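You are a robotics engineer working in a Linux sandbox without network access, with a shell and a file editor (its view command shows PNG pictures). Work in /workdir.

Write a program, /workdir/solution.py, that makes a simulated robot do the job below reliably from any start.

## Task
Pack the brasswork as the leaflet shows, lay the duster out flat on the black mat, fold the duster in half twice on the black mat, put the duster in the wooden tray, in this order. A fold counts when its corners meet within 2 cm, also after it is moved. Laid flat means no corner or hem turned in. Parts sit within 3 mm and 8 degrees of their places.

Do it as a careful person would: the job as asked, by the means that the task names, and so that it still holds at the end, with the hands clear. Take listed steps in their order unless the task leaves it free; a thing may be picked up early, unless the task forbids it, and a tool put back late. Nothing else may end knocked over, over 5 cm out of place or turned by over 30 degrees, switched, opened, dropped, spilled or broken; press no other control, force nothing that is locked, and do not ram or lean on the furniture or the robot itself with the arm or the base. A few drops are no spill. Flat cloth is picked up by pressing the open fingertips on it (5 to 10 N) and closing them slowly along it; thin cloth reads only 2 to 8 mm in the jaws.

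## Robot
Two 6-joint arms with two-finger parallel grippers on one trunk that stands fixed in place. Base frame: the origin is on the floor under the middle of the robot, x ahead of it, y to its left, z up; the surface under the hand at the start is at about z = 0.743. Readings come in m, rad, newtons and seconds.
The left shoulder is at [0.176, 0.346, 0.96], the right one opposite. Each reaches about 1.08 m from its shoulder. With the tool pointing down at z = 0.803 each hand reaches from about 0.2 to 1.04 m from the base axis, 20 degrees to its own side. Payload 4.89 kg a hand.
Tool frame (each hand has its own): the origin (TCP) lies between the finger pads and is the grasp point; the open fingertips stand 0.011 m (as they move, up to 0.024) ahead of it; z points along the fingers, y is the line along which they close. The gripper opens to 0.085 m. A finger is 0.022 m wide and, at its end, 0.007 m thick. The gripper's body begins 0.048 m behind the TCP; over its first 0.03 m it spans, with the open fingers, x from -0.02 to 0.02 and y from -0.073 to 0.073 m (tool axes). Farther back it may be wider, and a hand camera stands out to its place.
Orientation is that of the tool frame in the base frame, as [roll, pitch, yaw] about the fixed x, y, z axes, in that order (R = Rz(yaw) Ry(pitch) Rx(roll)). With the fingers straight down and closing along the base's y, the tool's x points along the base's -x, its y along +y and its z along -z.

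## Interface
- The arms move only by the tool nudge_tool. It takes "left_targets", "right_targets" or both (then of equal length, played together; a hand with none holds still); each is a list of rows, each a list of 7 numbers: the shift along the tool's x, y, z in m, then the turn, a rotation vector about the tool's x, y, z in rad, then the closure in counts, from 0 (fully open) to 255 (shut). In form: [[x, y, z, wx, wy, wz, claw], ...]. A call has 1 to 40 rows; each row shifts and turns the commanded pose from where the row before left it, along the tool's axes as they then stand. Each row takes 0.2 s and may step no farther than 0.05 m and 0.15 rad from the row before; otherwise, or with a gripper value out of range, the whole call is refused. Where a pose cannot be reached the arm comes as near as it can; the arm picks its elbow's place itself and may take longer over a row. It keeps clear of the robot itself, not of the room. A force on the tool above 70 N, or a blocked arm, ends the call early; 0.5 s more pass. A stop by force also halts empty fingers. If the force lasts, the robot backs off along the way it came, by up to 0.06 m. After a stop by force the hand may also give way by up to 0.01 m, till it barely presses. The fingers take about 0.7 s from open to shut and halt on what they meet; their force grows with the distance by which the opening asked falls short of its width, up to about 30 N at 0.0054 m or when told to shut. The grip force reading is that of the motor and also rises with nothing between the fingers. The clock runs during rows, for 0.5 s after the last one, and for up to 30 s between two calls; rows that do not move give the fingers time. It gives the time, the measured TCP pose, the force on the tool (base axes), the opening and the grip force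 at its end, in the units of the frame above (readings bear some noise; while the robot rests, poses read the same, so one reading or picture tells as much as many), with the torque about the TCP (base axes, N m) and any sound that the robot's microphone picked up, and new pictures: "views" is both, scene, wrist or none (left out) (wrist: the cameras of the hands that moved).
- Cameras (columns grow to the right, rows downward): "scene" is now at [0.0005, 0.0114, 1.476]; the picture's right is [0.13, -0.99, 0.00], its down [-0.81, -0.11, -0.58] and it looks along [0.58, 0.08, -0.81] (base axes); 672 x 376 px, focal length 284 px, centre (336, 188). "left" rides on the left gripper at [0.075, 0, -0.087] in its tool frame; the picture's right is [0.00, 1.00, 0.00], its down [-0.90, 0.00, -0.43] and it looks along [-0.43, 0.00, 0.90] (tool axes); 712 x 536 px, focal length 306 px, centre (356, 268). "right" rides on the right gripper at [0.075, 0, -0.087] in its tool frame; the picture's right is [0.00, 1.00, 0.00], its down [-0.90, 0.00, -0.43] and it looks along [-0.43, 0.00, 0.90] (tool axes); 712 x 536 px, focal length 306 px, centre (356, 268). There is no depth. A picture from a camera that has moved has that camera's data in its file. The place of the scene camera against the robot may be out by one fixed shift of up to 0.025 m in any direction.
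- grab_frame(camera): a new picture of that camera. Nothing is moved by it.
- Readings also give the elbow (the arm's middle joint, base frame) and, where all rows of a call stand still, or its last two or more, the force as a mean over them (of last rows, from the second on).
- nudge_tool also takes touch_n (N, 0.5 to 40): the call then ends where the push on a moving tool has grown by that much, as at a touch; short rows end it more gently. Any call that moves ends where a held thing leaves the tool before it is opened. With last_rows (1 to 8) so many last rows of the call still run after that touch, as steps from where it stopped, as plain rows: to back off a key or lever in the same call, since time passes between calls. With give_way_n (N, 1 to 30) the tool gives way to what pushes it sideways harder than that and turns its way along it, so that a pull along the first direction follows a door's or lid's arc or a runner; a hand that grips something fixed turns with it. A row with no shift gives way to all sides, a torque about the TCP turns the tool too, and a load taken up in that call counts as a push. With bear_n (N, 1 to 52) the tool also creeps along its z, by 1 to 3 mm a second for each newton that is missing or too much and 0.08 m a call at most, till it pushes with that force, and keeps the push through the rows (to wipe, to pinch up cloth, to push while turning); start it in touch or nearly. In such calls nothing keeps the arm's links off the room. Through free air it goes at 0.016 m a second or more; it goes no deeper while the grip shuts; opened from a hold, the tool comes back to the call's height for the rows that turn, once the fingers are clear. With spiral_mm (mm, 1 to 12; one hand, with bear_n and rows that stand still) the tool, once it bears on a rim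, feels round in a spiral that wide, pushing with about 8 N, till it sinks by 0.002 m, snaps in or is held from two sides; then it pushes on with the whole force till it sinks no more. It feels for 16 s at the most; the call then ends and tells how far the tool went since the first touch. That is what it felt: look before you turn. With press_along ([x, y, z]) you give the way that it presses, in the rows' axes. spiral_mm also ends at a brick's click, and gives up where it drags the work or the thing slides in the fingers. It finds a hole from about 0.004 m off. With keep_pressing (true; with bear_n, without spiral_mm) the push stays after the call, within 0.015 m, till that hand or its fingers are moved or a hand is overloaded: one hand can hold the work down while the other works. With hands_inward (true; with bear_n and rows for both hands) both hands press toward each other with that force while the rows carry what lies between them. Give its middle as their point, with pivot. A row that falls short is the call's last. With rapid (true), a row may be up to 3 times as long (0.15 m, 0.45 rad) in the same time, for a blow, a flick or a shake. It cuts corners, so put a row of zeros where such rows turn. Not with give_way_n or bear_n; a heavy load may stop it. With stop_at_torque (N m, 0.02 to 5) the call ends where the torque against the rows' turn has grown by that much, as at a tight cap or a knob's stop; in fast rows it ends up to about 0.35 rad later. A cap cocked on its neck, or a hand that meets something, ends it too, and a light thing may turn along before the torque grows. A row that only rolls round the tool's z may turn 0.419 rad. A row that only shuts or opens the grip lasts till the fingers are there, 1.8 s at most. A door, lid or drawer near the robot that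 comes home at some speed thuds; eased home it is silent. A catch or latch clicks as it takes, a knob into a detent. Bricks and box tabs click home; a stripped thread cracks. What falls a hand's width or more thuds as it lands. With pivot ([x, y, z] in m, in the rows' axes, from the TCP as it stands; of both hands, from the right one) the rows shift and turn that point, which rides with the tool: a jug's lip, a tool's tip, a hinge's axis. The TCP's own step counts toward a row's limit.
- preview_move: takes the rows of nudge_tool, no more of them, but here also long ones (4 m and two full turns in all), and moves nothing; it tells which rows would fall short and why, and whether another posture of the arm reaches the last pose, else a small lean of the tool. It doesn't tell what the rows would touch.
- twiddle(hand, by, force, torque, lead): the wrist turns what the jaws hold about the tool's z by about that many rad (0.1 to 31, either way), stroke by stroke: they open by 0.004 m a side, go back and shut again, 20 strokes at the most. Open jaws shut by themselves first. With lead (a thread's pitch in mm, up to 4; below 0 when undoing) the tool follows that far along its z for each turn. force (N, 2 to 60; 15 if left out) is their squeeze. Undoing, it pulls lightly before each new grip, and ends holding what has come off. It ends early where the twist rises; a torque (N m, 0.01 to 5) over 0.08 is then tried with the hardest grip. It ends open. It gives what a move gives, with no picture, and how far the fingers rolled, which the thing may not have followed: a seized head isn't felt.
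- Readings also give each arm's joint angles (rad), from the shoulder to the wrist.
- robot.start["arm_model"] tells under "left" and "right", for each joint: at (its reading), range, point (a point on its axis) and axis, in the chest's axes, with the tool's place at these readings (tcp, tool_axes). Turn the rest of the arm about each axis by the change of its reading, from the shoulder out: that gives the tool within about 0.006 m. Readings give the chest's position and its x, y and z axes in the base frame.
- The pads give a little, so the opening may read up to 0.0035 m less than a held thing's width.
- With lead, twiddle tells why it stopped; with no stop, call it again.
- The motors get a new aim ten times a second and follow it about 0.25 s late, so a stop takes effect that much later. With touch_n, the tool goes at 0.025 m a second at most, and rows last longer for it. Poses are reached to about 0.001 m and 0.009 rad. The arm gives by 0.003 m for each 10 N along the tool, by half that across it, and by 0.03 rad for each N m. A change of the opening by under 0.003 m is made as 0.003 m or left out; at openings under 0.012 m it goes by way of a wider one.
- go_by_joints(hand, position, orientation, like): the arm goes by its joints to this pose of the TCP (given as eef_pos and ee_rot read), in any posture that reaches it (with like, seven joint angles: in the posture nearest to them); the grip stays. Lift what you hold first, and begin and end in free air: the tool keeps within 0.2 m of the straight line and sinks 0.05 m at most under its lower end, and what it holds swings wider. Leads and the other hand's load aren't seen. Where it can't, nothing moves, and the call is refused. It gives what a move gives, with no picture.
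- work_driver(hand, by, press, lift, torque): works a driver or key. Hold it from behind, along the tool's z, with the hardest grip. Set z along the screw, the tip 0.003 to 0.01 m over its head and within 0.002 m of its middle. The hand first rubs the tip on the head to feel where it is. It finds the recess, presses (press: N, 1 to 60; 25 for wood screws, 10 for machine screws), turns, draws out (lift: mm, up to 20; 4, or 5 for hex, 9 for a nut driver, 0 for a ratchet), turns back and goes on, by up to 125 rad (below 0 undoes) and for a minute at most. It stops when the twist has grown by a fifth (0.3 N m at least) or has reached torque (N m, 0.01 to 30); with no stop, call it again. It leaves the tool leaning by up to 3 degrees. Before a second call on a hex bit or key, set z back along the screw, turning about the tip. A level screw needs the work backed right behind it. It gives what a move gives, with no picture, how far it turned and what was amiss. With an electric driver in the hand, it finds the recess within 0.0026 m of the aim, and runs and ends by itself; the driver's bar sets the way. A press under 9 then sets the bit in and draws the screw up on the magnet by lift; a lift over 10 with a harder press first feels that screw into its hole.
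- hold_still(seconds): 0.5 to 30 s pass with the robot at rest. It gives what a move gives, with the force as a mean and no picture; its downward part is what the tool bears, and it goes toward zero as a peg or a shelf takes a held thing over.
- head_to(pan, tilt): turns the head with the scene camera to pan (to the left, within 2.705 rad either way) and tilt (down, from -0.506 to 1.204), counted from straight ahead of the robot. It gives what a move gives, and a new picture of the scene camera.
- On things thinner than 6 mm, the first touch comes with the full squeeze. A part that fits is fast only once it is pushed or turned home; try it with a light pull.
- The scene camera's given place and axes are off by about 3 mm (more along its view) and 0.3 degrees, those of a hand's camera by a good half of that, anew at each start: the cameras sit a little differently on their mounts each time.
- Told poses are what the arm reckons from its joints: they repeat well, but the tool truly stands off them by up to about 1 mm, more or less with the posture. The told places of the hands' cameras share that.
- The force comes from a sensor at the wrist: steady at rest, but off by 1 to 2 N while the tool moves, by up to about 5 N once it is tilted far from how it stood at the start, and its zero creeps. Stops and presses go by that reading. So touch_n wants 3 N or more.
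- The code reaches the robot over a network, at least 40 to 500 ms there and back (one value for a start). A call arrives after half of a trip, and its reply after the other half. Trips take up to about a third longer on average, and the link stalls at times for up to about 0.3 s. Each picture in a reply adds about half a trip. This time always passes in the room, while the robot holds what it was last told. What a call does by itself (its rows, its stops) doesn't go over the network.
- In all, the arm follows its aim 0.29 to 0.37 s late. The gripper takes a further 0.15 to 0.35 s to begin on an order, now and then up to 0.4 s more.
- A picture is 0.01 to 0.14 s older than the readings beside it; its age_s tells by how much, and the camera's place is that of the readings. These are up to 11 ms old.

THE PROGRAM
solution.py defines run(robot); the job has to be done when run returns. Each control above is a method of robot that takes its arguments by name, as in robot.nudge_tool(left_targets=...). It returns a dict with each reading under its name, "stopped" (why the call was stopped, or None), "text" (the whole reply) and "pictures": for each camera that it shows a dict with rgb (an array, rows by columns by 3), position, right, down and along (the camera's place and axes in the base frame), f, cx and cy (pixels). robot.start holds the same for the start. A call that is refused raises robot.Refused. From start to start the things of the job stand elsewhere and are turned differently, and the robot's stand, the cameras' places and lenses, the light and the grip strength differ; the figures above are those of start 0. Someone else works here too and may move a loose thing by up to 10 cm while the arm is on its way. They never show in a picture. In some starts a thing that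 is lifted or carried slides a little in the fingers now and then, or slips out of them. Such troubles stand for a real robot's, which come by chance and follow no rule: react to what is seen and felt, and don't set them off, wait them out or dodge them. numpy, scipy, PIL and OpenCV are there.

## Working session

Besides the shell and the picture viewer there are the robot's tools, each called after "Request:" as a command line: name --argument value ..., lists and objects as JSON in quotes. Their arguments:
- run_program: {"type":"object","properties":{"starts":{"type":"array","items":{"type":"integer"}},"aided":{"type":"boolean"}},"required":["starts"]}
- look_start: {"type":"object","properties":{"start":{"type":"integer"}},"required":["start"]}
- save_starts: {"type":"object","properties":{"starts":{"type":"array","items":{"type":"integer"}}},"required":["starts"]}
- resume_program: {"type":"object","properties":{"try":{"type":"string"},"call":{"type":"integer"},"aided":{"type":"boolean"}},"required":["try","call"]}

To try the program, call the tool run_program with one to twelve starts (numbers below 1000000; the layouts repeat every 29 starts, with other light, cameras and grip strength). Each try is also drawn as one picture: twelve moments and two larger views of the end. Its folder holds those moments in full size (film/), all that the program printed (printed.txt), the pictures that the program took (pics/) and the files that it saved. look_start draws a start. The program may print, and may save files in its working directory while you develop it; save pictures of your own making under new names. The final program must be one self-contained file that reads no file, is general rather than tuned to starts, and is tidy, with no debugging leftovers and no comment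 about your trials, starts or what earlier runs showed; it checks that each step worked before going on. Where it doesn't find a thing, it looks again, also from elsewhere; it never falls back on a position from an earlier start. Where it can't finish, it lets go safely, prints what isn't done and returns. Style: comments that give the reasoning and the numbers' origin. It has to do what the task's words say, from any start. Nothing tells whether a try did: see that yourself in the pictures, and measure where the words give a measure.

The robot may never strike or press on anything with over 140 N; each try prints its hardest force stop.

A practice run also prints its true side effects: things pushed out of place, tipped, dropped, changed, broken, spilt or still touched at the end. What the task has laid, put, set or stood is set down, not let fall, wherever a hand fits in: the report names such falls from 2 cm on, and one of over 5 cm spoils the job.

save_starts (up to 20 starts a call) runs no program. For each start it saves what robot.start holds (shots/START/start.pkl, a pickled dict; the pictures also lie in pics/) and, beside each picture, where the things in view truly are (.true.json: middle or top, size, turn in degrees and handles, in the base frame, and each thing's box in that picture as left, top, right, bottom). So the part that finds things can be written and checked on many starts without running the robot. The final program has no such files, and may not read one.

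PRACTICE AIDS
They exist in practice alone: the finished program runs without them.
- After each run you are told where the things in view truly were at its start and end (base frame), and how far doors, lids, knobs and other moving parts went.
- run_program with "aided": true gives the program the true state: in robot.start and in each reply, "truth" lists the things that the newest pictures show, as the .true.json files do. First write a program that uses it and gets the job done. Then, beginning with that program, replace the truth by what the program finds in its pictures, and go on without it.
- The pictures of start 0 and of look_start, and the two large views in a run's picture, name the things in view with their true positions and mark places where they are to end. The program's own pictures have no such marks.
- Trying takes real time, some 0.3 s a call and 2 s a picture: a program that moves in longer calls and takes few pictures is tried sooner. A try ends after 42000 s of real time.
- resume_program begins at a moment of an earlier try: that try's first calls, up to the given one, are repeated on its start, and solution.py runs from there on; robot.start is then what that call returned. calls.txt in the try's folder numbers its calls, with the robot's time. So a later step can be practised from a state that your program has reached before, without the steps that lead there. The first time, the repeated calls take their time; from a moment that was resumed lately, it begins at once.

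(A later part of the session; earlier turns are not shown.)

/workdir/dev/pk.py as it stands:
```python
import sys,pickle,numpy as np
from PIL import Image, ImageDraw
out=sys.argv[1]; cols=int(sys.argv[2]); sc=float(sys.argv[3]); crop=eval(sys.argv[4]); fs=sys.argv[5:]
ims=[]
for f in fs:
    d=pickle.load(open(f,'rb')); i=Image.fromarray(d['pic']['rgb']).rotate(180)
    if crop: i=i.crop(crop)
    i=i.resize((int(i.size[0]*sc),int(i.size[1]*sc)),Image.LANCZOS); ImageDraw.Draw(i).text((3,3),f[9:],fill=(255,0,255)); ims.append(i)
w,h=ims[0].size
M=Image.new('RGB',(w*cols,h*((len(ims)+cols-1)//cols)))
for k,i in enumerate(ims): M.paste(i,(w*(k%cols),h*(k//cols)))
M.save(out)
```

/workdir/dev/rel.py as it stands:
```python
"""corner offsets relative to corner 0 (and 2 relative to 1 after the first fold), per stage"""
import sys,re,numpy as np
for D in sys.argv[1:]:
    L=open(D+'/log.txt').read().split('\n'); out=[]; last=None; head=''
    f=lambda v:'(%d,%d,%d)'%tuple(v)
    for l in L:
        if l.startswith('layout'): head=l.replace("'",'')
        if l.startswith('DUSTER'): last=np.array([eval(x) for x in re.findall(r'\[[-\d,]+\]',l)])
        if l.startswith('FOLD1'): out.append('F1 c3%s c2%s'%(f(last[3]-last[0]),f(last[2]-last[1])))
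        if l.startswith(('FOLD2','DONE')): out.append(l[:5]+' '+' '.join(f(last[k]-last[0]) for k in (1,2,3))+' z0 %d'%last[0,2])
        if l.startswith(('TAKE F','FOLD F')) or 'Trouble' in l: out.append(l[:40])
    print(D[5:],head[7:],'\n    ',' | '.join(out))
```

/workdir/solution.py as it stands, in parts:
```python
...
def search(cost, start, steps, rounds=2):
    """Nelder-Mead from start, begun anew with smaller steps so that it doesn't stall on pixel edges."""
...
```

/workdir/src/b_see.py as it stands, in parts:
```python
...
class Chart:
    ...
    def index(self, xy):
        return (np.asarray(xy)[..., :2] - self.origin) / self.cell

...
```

View /tmp/a.png

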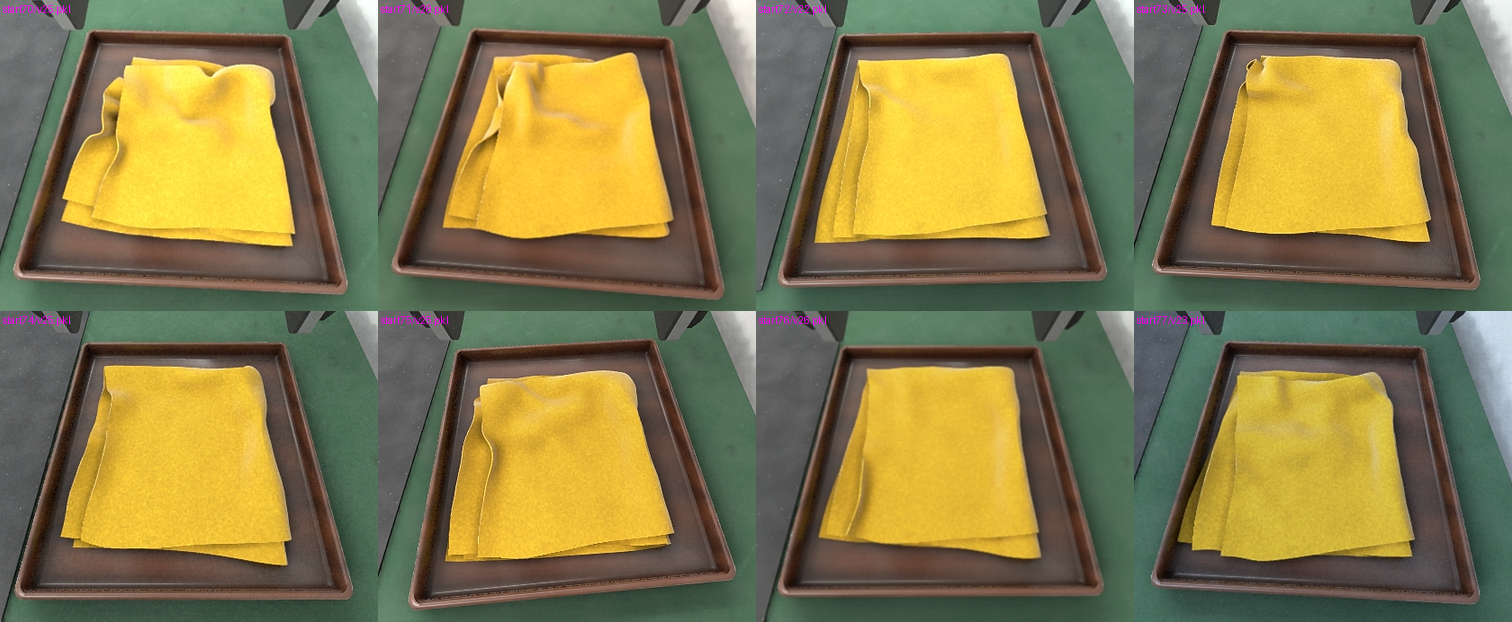

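```bash
cd /workdir; cat > /tmp/s.py <<'E'
import sys,re,numpy as np
g=lambda l:np.array([eval(x) for x in re.findall(r'\[[-\d,]+\]',l)])
f=lambda v:'('+','.join('%d'%x for x in v)+')'
for D in sys.argv[1:]:
    L=open(D+'/log.txt').read().split('\n')
    i=[k for k,l in enumerate(L) if l.startswith('FOLD2')]
    if not i: continue
    S=[l for l in L[i[0]-1:] if l.startswith('DUSTER')]
    print(D[9:])
    for l in S:
        C=g(l); print('   ',l.split()[1][:7].ljust(18),f(C[0]),''.join(f(C[k]-C[0]) for k in (1,2,3)), re.search(r'top \S+',l).group(0))
E
python /tmp/s.py runs/021_start{58,59,61,62,63,65,66,68,69}; sed -n '/^FOLD2/,/^STOW/p' runs/021_start62/log.txt | grep -v PREVIEW | cut -c1-170; d=runs/021_start58; grep -n "def take" -A42 $d/solution.py | tail -16;  grep -n "def pose" -A8 $d/solution.py | sed -n '/Hold\|tip/p'
```

```text
start58
    [342,24            (342,244,744) (4,-6,9)(-3,2,3)(10,1,2) top 0.773
    taken              (342,243,744) (2,-10,9)(-4,3,3)(10,2,2) top 0.774
    carried            (351,-258,746) (2,-8,9)(-4,4,4)(9,2,2) top 0.792
    [351,-2            (351,-257,746) (2,-9,9)(-4,3,4)(9,1,2) top 0.773
start59
    [440,24            (440,247,744) (6,4,9)(-5,4,1)(11,2,2) top 0.78
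    taken              (441,247,744) (2,2,8)(-7,7,0)(10,5,2) top 0.781
    carried            (489,-230,746) (6,-15,9)(-2,-3,2)(11,-4,2) top 0.792
    [489,-2            (489,-230,746) (6,-15,9)(-2,-3,2)(11,-4,2) top 0.785
start61
    [441,14            (441,149,744) (-9,-18,12)(-6,-6,2)(10,-1,2) top 0.773
    taken              (441,149,744) (-11,-20,12)(-8,-8,2)(10,-1,2) top 0.778
    carried            (462,-382,746) (-6,-22,11)(-3,-6,4)(11,2,2) top 0.791
    [462,-3            (462,-381,746) (-7,-23,11)(-3,-7,4)(11,2,2) top 0.778
start62
    [339,24            (339,247,744) (23,5,13)(-1,7,3)(6,3,2) top 0.777
    taken              (339,247,744) (21,3,12)(-2,8,3)(6,3,1) top 0.784
    carried            (392,-229,746) (27,-4,14)(3,8,3)(14,0,2) top 0.797
    [392,-2            (392,-228,746) (26,-4,14)(3,7,3)(13,0,2) top 0.79
start63
    [441,24            (441,245,744) (-4,3,7)(-8,14,0)(13,2,2) top 0.772
    taken              (441,246,744) (-8,-2,6)(-9,13,0)(12,1,2) top 0.778
    carried            (490,-244,746) (-8,1,6)(-8,18,0)(10,-6,1) top 0.795
    [490,-2            (490,-243,746) (-8,1,6)(-8,17,0)(10,-7,1) top 0.776
start65
    [441,19            (441,196,744) (-3,-7,6)(-9,-8,1)(10,3,2) top 0.782
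    taken              (441,196,744) (-7,-8,6)(-10,-5,1)(9,5,1) top 0.778
    carried            (494,-282,746) (-14,-26,4)(-10,-8,1)(10,2,2) top 0.779
    [494,-2            (494,-282,746) (-15,-26,4)(-10,-8,1)(10,2,2) top 0.776
start66
    [393,14            (393,146,744) (14,10,9)(1,9,1)(1,-2,2) top 0.775
    taken              (393,146,744) (14,5,8)(1,9,1)(1,-1,2) top 0.781
    carried            (418,-347,746) (17,-1,9)(4,10,2)(2,0,2) top 0.79
    [418,-3            (418,-347,746) (16,-1,9)(4,11,2)(2,0,2) top 0.776
start68
    [396,14            (396,143,744) (16,11,12)(0,12,2)(10,7,2) top 0.784
    taken              (396,143,744) (18,9,12)(-1,13,2)(9,7,2) top 0.784
    carried            (428,-346,746) (23,-8,12)(3,1,4)(11,2,2) top 0.795
    [428,-3            (428,-346,746) (23,-8,12)(3,2,4)(11,2,2) top 0.78
start69
    [441,19            (441,199,744) (15,16,6)(1,18,0)(-2,2,2) top 0.774
    taken              (441,199,744) (13,13,7)(0,20,0)(-2,4,1) top 0.778
    carried            (490,-298,746) (16,2,8)(4,15,4)(1,-1,2) top 0.79
    [490,-2            (490,-297,746) (16,1,8)(3,14,4)(1,-1,2) top 0.778
FOLD2
  #108 nudge_tool  L[13] [0.4986 0.4982 0.9993] F[0.3, 0.1, 0.2] gap 0.0851 R[13] [ 0.4302 -0.3198  1.0003] F[0.3, -0.5, -0.5] gap 0.0851 t=208.3
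  #109 grab_frame {'camera': 'right'}
LOCATE wooden tray [ 0.4708 -0.32    0.74  ] yaw -0.000 m 0.95 (err mm [0.8 0.  0. ] tilt 0 yaw -90.0) 
  #111 nudge_tool  L[5] [0.5001 0.4962 1.0003] F[0.4, 0.2, 0.2] gap 0.0851 t=211.3
  #112 nudge_tool  R[13] [0.4356 0.0837 0.7677] F[-0.7, -0.3, -0.3] gap 0.0644 t=214.8
  #113 nudge_tool {'bear_n': 12} R[7] [0.4356 0.0829 0.7627] F[-2.6, -3.5, 12.2] gap 0.0655 t=217.1
  #114 nudge_tool {'bear_n': 12} R[3] [0.4355 0.0838 0.7629] F[-2.1, -3.3, 12.7] gap 0.0655 t=218.7
  #115 nudge_tool {'bear_n': 12} R[3] [0.4356 0.084  0.7624] F[0.0, -3.1, 10.8] gap 0.0655 t=220.2
  #116 nudge_tool {'bear_n': 12} R[3] [0.4357 0.0843 0.762 ] F[0.3, -2.7, 12.1] gap 0.0655 t=221.7
  #117 nudge_tool {'bear_n': 12} R[3] [0.4356 0.084  0.7619] F[0.5, -2.0, 11.8] gap 0.0655 t=223.3
  #118 nudge_tool {'bear_n': 12} R[5] [0.435  0.0925 0.7668] F[0.0, -12.5, 15.2] gap 0.0400 t=225.2
  #119 nudge_tool {'bear_n': 12} R[5] [0.4332 0.1077 0.7686] F[-3.0, -7.5, 10.7] gap 0.0137 t=227.8
  #120 nudge_tool  R[1] [0.4333 0.108  0.7687] F[-1.4, -5.4, 5.8] gap 0.0132 t=229.0
  #121 nudge_tool  R[3] [0.4332 0.1088 0.7686] F[-1.3, -3.7, 5.2] gap 0.0073 t=235.9
TAKE True 
  #122 grab_frame {'camera': 'right'}
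DUSTER taken v19 [339,247,744] [360,250,756] [337,255,747] [345,250,745] top 0.784 open 0.23 MISS 03:7 12:25 01:24 23:10 max 25
  #123 nudge_tool  R[33] [ 0.471  -0.3786  0.7813] F[-1.1, 0.3, 3.8] gap 0.0045 t=243.9
  #124 grab_frame {'camera': 'right'}
DUSTER carried v20 [392,-229,746] [419,-233,760] [395,-221,749] [406,-229,748] top 0.797 open 0.23 MISS 03:14 12:29 01:31 23:14 max 31
  #125 nudge_tool  R[2] [ 0.4709 -0.3781  0.7804] F[-0.5, -0.4, -0.1] gap 0.0347 t=246.4
  #126 nudge_tool  R[2] [ 0.4704 -0.3778  0.8399] F[-0.6, -0.2, -0.5] gap 0.0347 t=247.7
STOW True 
1142-        # In two calls: the tips swing forward as they shut, and the push is set anew with each call.
1143-        if not all(bear(gaps, drop) for gaps in np.split(np.linspace(span, 0.013, 11)[1:], 2)):
1144-            return False
1145-        # The push is eased for the last stretch, where the pads would otherwise jam the cloth on the mat.
1146-        arms.claw[hand] = closure(0.013)
1147-        arms.shift({hand: 0.0002 * P['force'] * UP})
1148-        return "force" not in (arms.grip([hand], 0.0, rows=3) or "") and self.holding([hold])
1149-
1150-    def holding(self, holds):
1151-        return all(self.arms.gap(hold.hand) > 0.0008 for hold in holds)
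1152-
1153-    def let_go(self, holds):
1154-        hands = [hold.hand for hold in holds]
1155-        self.arms.grip(hands, 0.035, rows=2)
1156-        self.arms.move({hand: [(at(self.arms.position(hand), OVER_Z), None)] for hand in hands}, step=0.03)
1157-
115-                * Rotation.from_rotvec(share * tip) * FINGERS_DOWN)
894:    def pose(self, tip, gap, lean, finger=INNER):
895-        """The tool's pose with this finger's tip at tip and the wrist leaning inward by lean."""
900-        return at(tip - rotation.apply([0, side * gap / 2, tip_length(gap)]), tip[2] - fingertip(rotation, gap, side)[2]), rotation
```

```bash
cd /workdir; for s in 70 71 72 73 74 75 76 77 80 81; do echo $s; sed -n '/^FOLD1/,/^FOLD2/p' runs/023_start$s/log.txt | grep -E "^DUSTER (taken|carried|close)" | head -3 | cut -c8-110; done; L=""; for s in 70 71 73 76 77 81; do a=$(sed -n '/^FOLD1/,/^FOLD2/p' runs/023_start$s/log.txt | grep -E "^DUSTER (taken|carried|close)" | head -3 | grep -o ' v[0-9]*' | tr -d ' v'); set -- $a; L="$L $(printf runs/023_start$s/v%02d.pkl $((10#$1-1))) $(printf runs/023_start$s/v%02d.pkl $((10#$2-1))) $(printf runs/023_start$s/v%02d.pkl $((10#$2))) runs/023_start$s/v$3.pkl"; done; python dev/pk.py /tmp/a.png 4 0.62 "(56,80,656,536)" $L
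```

```text
70
taken v17 [392,245,744] [412,-109,757] [401,-109,761] [392,233,753] top 0.786 open 0.47 MISS 03:15 12:1
carried v20 [392,245,744] [411,194,773] [401,202,781] [391,233,749] top 0.803 open 0.26 MISS 03:13 12:1
close c1 v21 [392,245,744] [405,233,759] [417,269,744] [391,233,748] top 0.787 open 0.27 MISS 03:13 12:
71
taken v18 [442,194,744] [462,-154,751] [447,-154,756] [443,184,748] top 0.778 open 0.47 MISS 03:11 12:1
carried v21 [442,194,744] [460,152,765] [444,152,774] [443,184,746] top 0.787 open 0.24 MISS 03:10 12:1
close c1 v22 [442,194,744] [458,181,761] [454,206,746] [443,184,746] top 0.785 open 0.25 MISS 03:10 12:
72
taken v15 [341,245,744] [364,-106,751] [348,-105,761] [345,240,746] top 0.777 open 0.47 MISS 03:7 12:19
carried v18 [341,245,744] [362,192,767] [348,195,777] [345,240,746] top 0.784 open 0.26 MISS 03:7 12:17
close c1 v19 [341,245,744] [350,247,754] [346,253,746] [345,240,746] top 0.777 open 0.27 MISS 03:7 12:1
73
taken v18 [391,246,744] [411,-121,753] [404,-116,761] [396,242,747] top 0.778 open 0.47 MISS 03:7 12:12
carried v21 [391,246,744] [401,184,765] [397,189,767] [396,242,746] top 0.781 open 0.25 MISS 03:7 12:7 
close c1 v22 [391,246,744] [383,248,750] [382,251,746] [396,242,746] top 0.773 open 0.26 MISS 03:7 12:5
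74
taken v16 [392,147,744] [413,-217,752] [406,-203,770] [397,141,746] top 0.778 open 0.47 MISS 03:8 12:24
carried v19 [392,147,744] [404,91,768] [400,109,773] [397,141,746] top 0.782 open 0.26 MISS 03:8 12:19 
close c1 v20 [392,147,744] [398,137,749] [398,151,751] [397,141,746] top 0.778 open 0.27 MISS 03:8 12:1
75
taken v17 [391,246,744] [416,-120,746] [403,-113,748] [392,234,747] top 0.781 open 0.47 MISS 03:12 12:1
carried v20 [391,246,744] [402,192,762] [393,203,764] [392,234,746] top 0.791 open 0.26 MISS 03:12 12:1
close c1 v21 [391,246,744] [399,235,754] [400,253,746] [392,234,746] top 0.788 open 0.27 MISS 03:12 12:
76
taken v17 [392,245,744] [418,-109,752] [413,-119,766] [396,237,746] top 0.776 open 0.48 MISS 03:9 12:18
carried v20 [392,245,744] [415,192,766] [410,193,788] [396,237,746] top 0.79 open 0.25 MISS 03:9 12:23 
close c1 v21 [392,245,744] [401,231,763] [401,256,744] [396,238,746] top 0.785 open 0.27 MISS 03:8 12:3
77
taken v15 [444,195,744] [466,-158,752] [451,-160,758] [441,179,746] top 0.779 open 0.48 MISS 03:16 12:1
carried v18 [444,195,744] [461,148,764] [446,156,770] [441,179,746] top 0.79 open 0.26 MISS 03:16 12:18
close c1 v19 [444,195,744] [461,192,751] [454,209,744] [441,179,745] top 0.791 open 0.27 MISS 03:16 12:
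80
taken v18 [392,244,744] [421,-103,747] [407,-112,764] [396,241,746] top 0.775 open 0.47 MISS 03:5 12:24
carried v21 [392,244,744] [413,195,764] [397,193,777] [396,241,746] top 0.784 open 0.25 MISS 03:5 12:21
close c1 v22 [392,244,744] [402,239,758] [395,249,746] [396,241,746] top 0.78 open 0.26 MISS 03:5 12:17
81
taken v19 [497,245,744] [518,-123,747] [514,-124,760] [499,233,754] top 0.782 open 0.46 MISS 03:16 12:1
carried v22 [497,245,744] [507,184,766] [494,194,766] [498,234,746] top 0.79 open 0.25 MISS 03:11 12:16
close c1 v23 [497,245,744] [492,241,755] [492,260,746] [498,233,746] top 0.77 open 0.27 MISS 03:12 12:2
```

View /tmp/a.png

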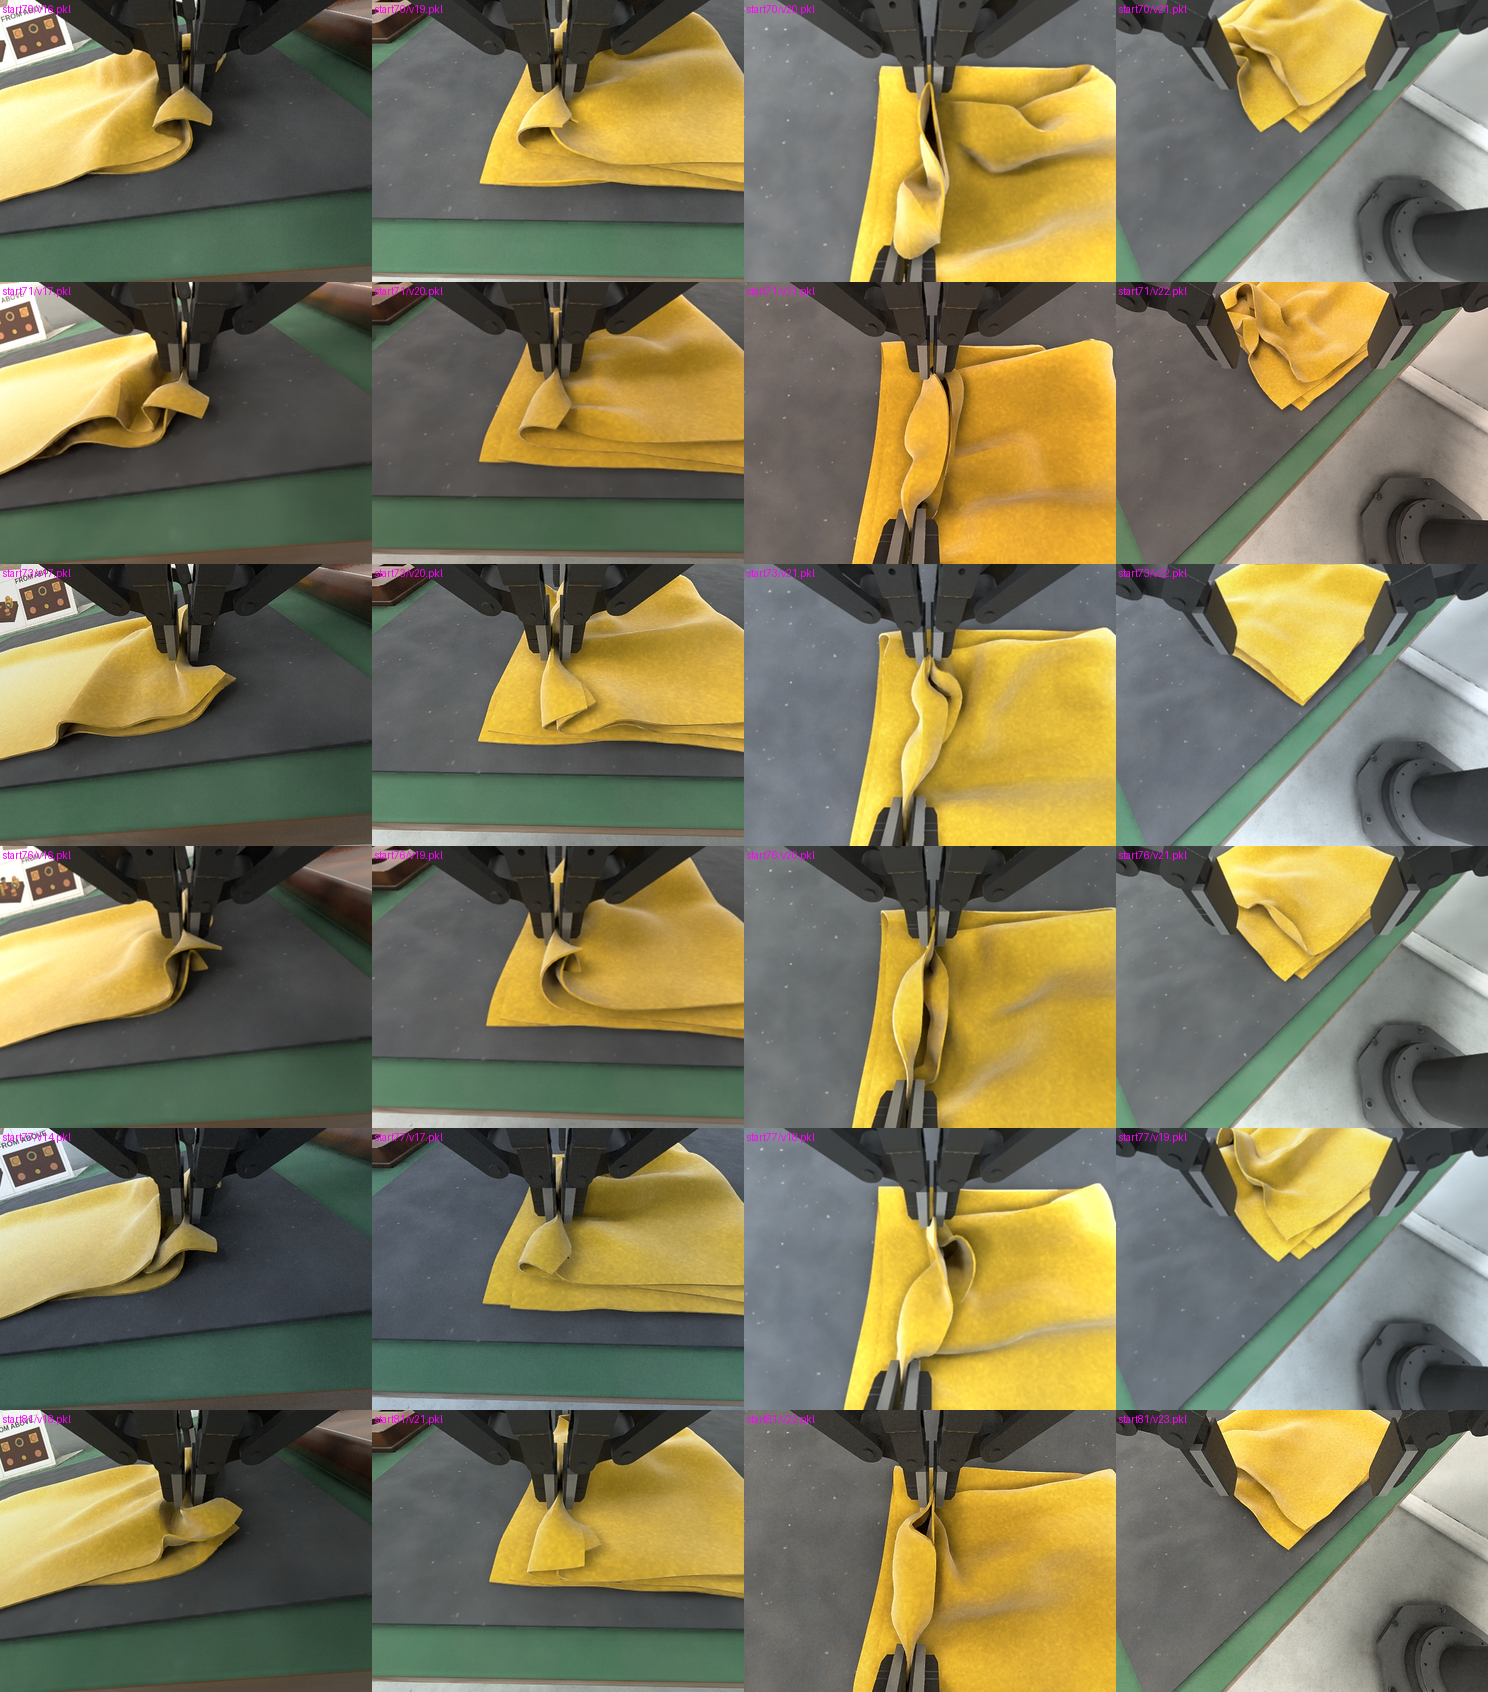

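```bash
cd /workdir; for r in 013 014 015 016 017 018 019 020 021 022; do d=$(ls -d runs/${r}_* 2>/dev/null | head -1); [ -z "$d" ] && continue; echo "== $r $(ls -d runs/${r}_* | wc -l)"; grep -E "^P = |P.update" -A1 $d/solution.py | grep -E "dict" | cut -c1-330; done; python dev/rel.py runs/020_* | cut -c1-200
```

```text
== 013 1
== 014 12
P = dict(lean=0.7, release=0.04, arc=0.085, layer=LAYER, short=0.0, apart=0.25, carry=0.085)
    P.update({0: {}, 3: dict(release=0.06), 9: {}, 11: dict(layer=0.0017), 15: dict(lean=0.35), 19: dict(arc=0.06), 20: dict(layer=0.0017, release=0.025),
              23: dict(carry=0.06), 26: dict(layer=0.0007), 28: dict(arc=0.11, carry=0.12), 22: dict(lean=0.9, layer=0.0017), 5: dict(release=0.06, lean=0.35)}.get(n, {}))
== 015 1
P = dict(lean=0.7, release=0.04, arc=0.085, layer=LAYER, short=0.0, apart=0.25, carry=0.085)
== 016 12
P = dict(lean=0.7, release=0.04, arc=0.085, layer=LAYER, short=0.0, apart=0.25, carry=0.085)
    P.update({0: {}, 3: dict(release=0.06), 9: {}, 11: dict(layer=0.0017), 15: dict(lean=0.35), 19: dict(arc=0.06), 20: dict(layer=0.0017, release=0.025),
              23: dict(carry=0.06), 26: dict(layer=0.0007), 28: dict(arc=0.11, carry=0.12), 22: dict(lean=0.9, layer=0.0017), 5: dict(release=0.06, lean=0.35)}.get(n, {}))
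== 017 12
P = dict(lean=-0.5, release=0.05, arc=0.085, layer=LAYER, short=0.0, apart=0.25, carry=0.085, high=0.008, push=0.085, tab=0.065)
    P.update({0: dict(lean=-0.5, high=0.008), 3: dict(lean=-0.5, high=0.018), 19: dict(lean=0, high=0.008), 22: dict(lean=0, high=0.018),
              11: dict(lean=0.35, high=0.006, release=0.03), 9: dict(lean=-0.5, high=0.008, release=0.02), 5: dict(lean=-0.75, high=0.01, release=0.04),
== 018 12
P = dict(lean=-0.5, release=0.05, arc=0.085, layer=LAYER, short=0.0, apart=0.25, carry=0.085, high=0.008, push=0.085, tab=0.065)
    P.update(dict(zip(('tab', 'lean', 'push'), {0: (0.025, 0, 0.05), 3: (0.033, 0, 0.05), 19: (0.042, 0, 0.05), 22: (0.025, 0.5, 0.03), 11: (0.033, 0.5, 0.03), 28: (0.042, 0.5, 0.03),
== 019 12
P = dict(lean=0.0, release=0.035, arc=0.085, short=0.008, carry=0.085, high=0.006, tab=(0.037, 0.045, 0.065), force=14, iron=7, aside=0.0, slidegap=0.012, way=(0.7, 0.7), far=0.07)
== 020 12
P = dict(lean=0.0, release=0.035, arc=0.085, short=0.003, carry=0.085, high=0.006, tab=(0.035, 0.043, 0.055), force=12, iron=7, aside=0.0, slidegap=0.012, along=(0.06, 0.06))
== 021 12
P = dict(lean=(0.0, 0.0), release=0.035, arc=0.085, short=(0.003, -0.003), carry=0.11, high=0.006, tab=(0.035, 0.043, 0.055), force=12, iron=7, slidegap=0.012, along=(0.07, 0.06),
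== 022 1
P = dict(lean=(0.0, 0.0), release=0.035, arc=0.085, short=(0.003, -0.003), carry=0.11, high=0.006, tab=(0.035, 0.043, 0.055), force=12, iron=7, slidegap=0.012, along=(0.07, 0.06),
020_start1 1 {along: (0.045, 0.045)} 
     F1 c3(6,-5,9) c2(0,1,2) | FOLD2 (13,-11,16) (16,5,5) (6,-4,2) z0 744 | DONE (10,-17,-1) (13,-3,-2) (6,-10,-13) z0 762
020_start10 10 {along: (0.1, 0.08), carry: 0.06} 
     F1 c3(75,-46,11) c2(4,-1,1) | FOLD2 (8,-8,3) (9,3,1) (73,-38,2) z0 744 | DONE (11,-19,5) (14,-4,2) (78,-44,2) z0 746
020_start15 15 {along: (0.06, 0.06), tab: (0.031, 0.038, 0.045)} 
     F1 c3(-1,-11,5) c2(7,15,2) | FOLD2 (8,-13,7) (19,-3,3) (-1,-11,2) z0 744 | DONE (4,-27,-2) (19,-12,-7) (-1,-12,-9) z0 758
020_start16 16 {along: (0.07, 0.06), lean: -0.3, carry: 0.11} 
     F1 c3(3,-4,2) c2(-8,4,1) | FOLD2 (22,7,8) (14,12,0) (4,-4,2) z0 744 | DONE (29,-1,8) (19,12,5) (5,-7,2) z0 746
020_start2 2 {along: (0.06, 0.06)} 
     F1 c3(7,-5,6) c2(2,2,2) | FOLD2 (14,-2,11) (24,8,0) (7,-5,2) z0 744 | DONE (20,-20,-1) (29,-3,-1) (5,-8,-5) z0 757
020_start20 20 {along: (0.08, 0.075), tab: (0.031, 0.038, 0.045)} 
     F1 c3(2,-7,2) c2(-4,3,1) | FOLD2 (13,-4,8) (5,11,3) (1,-4,2) z0 744 | DONE (14,-28,1) (7,-11,-2) (1,-11,-4) z0 753
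020_start23 23 {along: (0.06, 0.06), lean: 0.4, carry: 0.11} 
     F1 c3(8,-5,5) c2(-3,2,1) | FOLD2 (24,-16,37) (7,11,4) (3,-15,3) z0 744 | DONE (14,2,14) (19,7,26) (4,-32,2) z0 746
020_start24 24 {along: (0.045, 0.045), tab: (0.031, 0.038, 0.045)} 
     F1 c3(20,-18,22) c2(-1,0,3) | FOLD2 (14,-36,6) (15,5,10) (10,-12,18) z0 744 | DONE (9,-36,-32) (16,-6,-5) (5,-17,-5) z0 784
020_start26 26 {along: (0.018, 0.018), tab: (0.031, 0.038, 0.045)} 
     F1 c3(-13,-14,11) c2(0,-7,9) | FOLD2 (97,-188,28) (-2,-14,12) (-11,-16,6) z0 744 | DONE (104,-190,21) (2,-11,-2) (-9,-8,-7) z0 761
020_start4 4 {along: (0.08, 0.08)} 
     F1 c3(4,-6,2) c2(0,2,2) | FOLD2 (55,-124,4) (4,1,3) (4,-6,2) z0 744 | DONE (-15,-31,-36) (3,-4,-23) (0,-8,-31) z0 785
020_start6 6 {along: (0.045, 0.045), iron: 0, carry: 0.06} 
     F1 c3(11,-7,12) c2(5,2,7) | FOLD2 (6,-1,11) (13,5,6) (9,-7,2) z0 744 | DONE (12,-16,13) (14,-3,8) (8,-13,2) z0 746
020_start7 7 {along: (0.06, 0.06), iron: 0, carry: 0.06} 
     F1 c3(4,-5,16) c2(-7,3,1) | FOLD2 (108,-179,18) (23,8,5) (4,-6,13) z0 744 | DONE (89,-188,27) (24,-1,8) (2,-12,7) z0 746
```

```bash
cd /workdir; cat > /tmp/s.py <<'E'
import sys,re,numpy as np
g=lambda l:np.array([eval(x) for x in re.findall(r'\[[-\d,]+\]',l)])
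for D in sys.argv[1:]:
    L=open(D+'/log.txt').read().split('\n')
    if 'FLAT' not in L: continue
    L=L[:L.index('FLAT')]; m=[l for l in L if l.startswith('LOCATE black')][0]; m=np.array([float(x) for x in re.findall(r'[-\d.]+',m)[:2]])*1000
    out=[]
    for i,l in enumerate(L):
        if l.startswith('SEE'):
            nxt=L[i+2] if i+2<len(L) else ''
            if 'step' in nxt or not nxt.startswith('SLIDE'):
                C=g(l); s=np.linalg.norm(C-np.roll(C,1,0),axis=1).round().astype(int)
                out.append('%s %s a%s top%s'%(l.split()[1],s,l.split('area ')[1][:5],re.search(r'top (\S+)',L[i+1]).group(1)))
    print(D[9:],'tows',sum(l.startswith('SLIDE') and 'step' not in l for l in L),' | '.join(out[:3]),'room far',(m[0]+210-C[2:,0]).round(),'near',(C[:2,0]-m[0]+210).round())
E
python /tmp/s.py runs/021_* runs/023_*
```

```text
start58 tows 3 v07 [370 380 374 380] a0.981 top0.748 room far [24. 33.] near [17. 22.]
start59 tows 3 v06 [376 381 374 380] a0.985 top0.75 room far [24. 29.] near [15. 22.]
start60 tows 3 v06 [374 382 377 381] a0.987 top0.746 room far [21. 30.] near [16. 22.]
start61 tows 3 v07 [375 381 378 381] a0.992 top0.745 room far [25. 30.] near [15. 17.]
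start62 tows 3 v06 [378 381 378 379] a0.994 top0.749 room far [23. 28.] near [14. 19.]
start63 tows 4 v07 [374 378 374 381] a0.982 top0.748 room far [22. 30.] near [16. 24.]
start64 tows 3 v06 [376 380 377 379] a0.985 top0.746 room far [24. 30.] near [14. 19.]
start65 tows 3 v06 [372 381 376 378] a0.980 top0.746 room far [26. 31.] near [17. 18.]
start66 tows 3 v06 [373 381 377 379] a0.986 top0.745 room far [21. 30.] near [17. 22.]
start67 tows 3 v06 [375 381 376 377] a0.984 top0.746 room far [15. 28.] near [17. 29.]
start68 tows 3 v07 [375 381 378 381] a0.990 top0.746 room far [21. 26.] near [19. 21.]
start69 tows 3 v06 [375 381 378 381] a0.991 top0.747 room far [22. 29.] near [16. 20.]
start70 tows 3 v07 [376 381 378 381] a0.991 top0.746 room far [23. 28.] near [16. 19.]
start71 tows 3 v07 [375 379 376 380] a0.982 top0.746 room far [23. 30.] near [15. 21.]
start72 tows 3 v06 [375 379 376 381] a0.988 top0.747 room far [24. 29.] near [16. 20.]
start73 tows 4 v08 [375 380 377 380] a0.989 top0.746 room far [24. 31.] near [14. 19.]
start74 tows 3 v06 [378 377 377 381] a0.995 top0.747 room far [23. 28.] near [14. 20.]
start75 tows 3 v07 [376 378 376 382] a0.989 top0.747 room far [21. 29.] near [15. 23.]
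start76 tows 4 v07 [375 380 377 380] a0.986 top0.748 room far [20. 29.] near [16. 23.]
start77 tows 3 v06 [375 382 378 381] a0.991 top0.745 room far [19. 29.] near [16. 23.]
start78 tows 5 v08 [363 380 374 379] a0.956 top0.759 | v09 [365 377 370 377] a0.960 top0.758 | v10 [353 377 372 375] a0.953 top0.758 room far [29.  6.] near [43. 18.]
start80 tows 3 v06 [376 381 377 382] a0.988 top0.747 room far [22. 29.] near [15. 21.]
start81 tows 5 v08 [374 380 377 380] a0.981 top0.746 room far [25. 32.] near [14. 18.]
```

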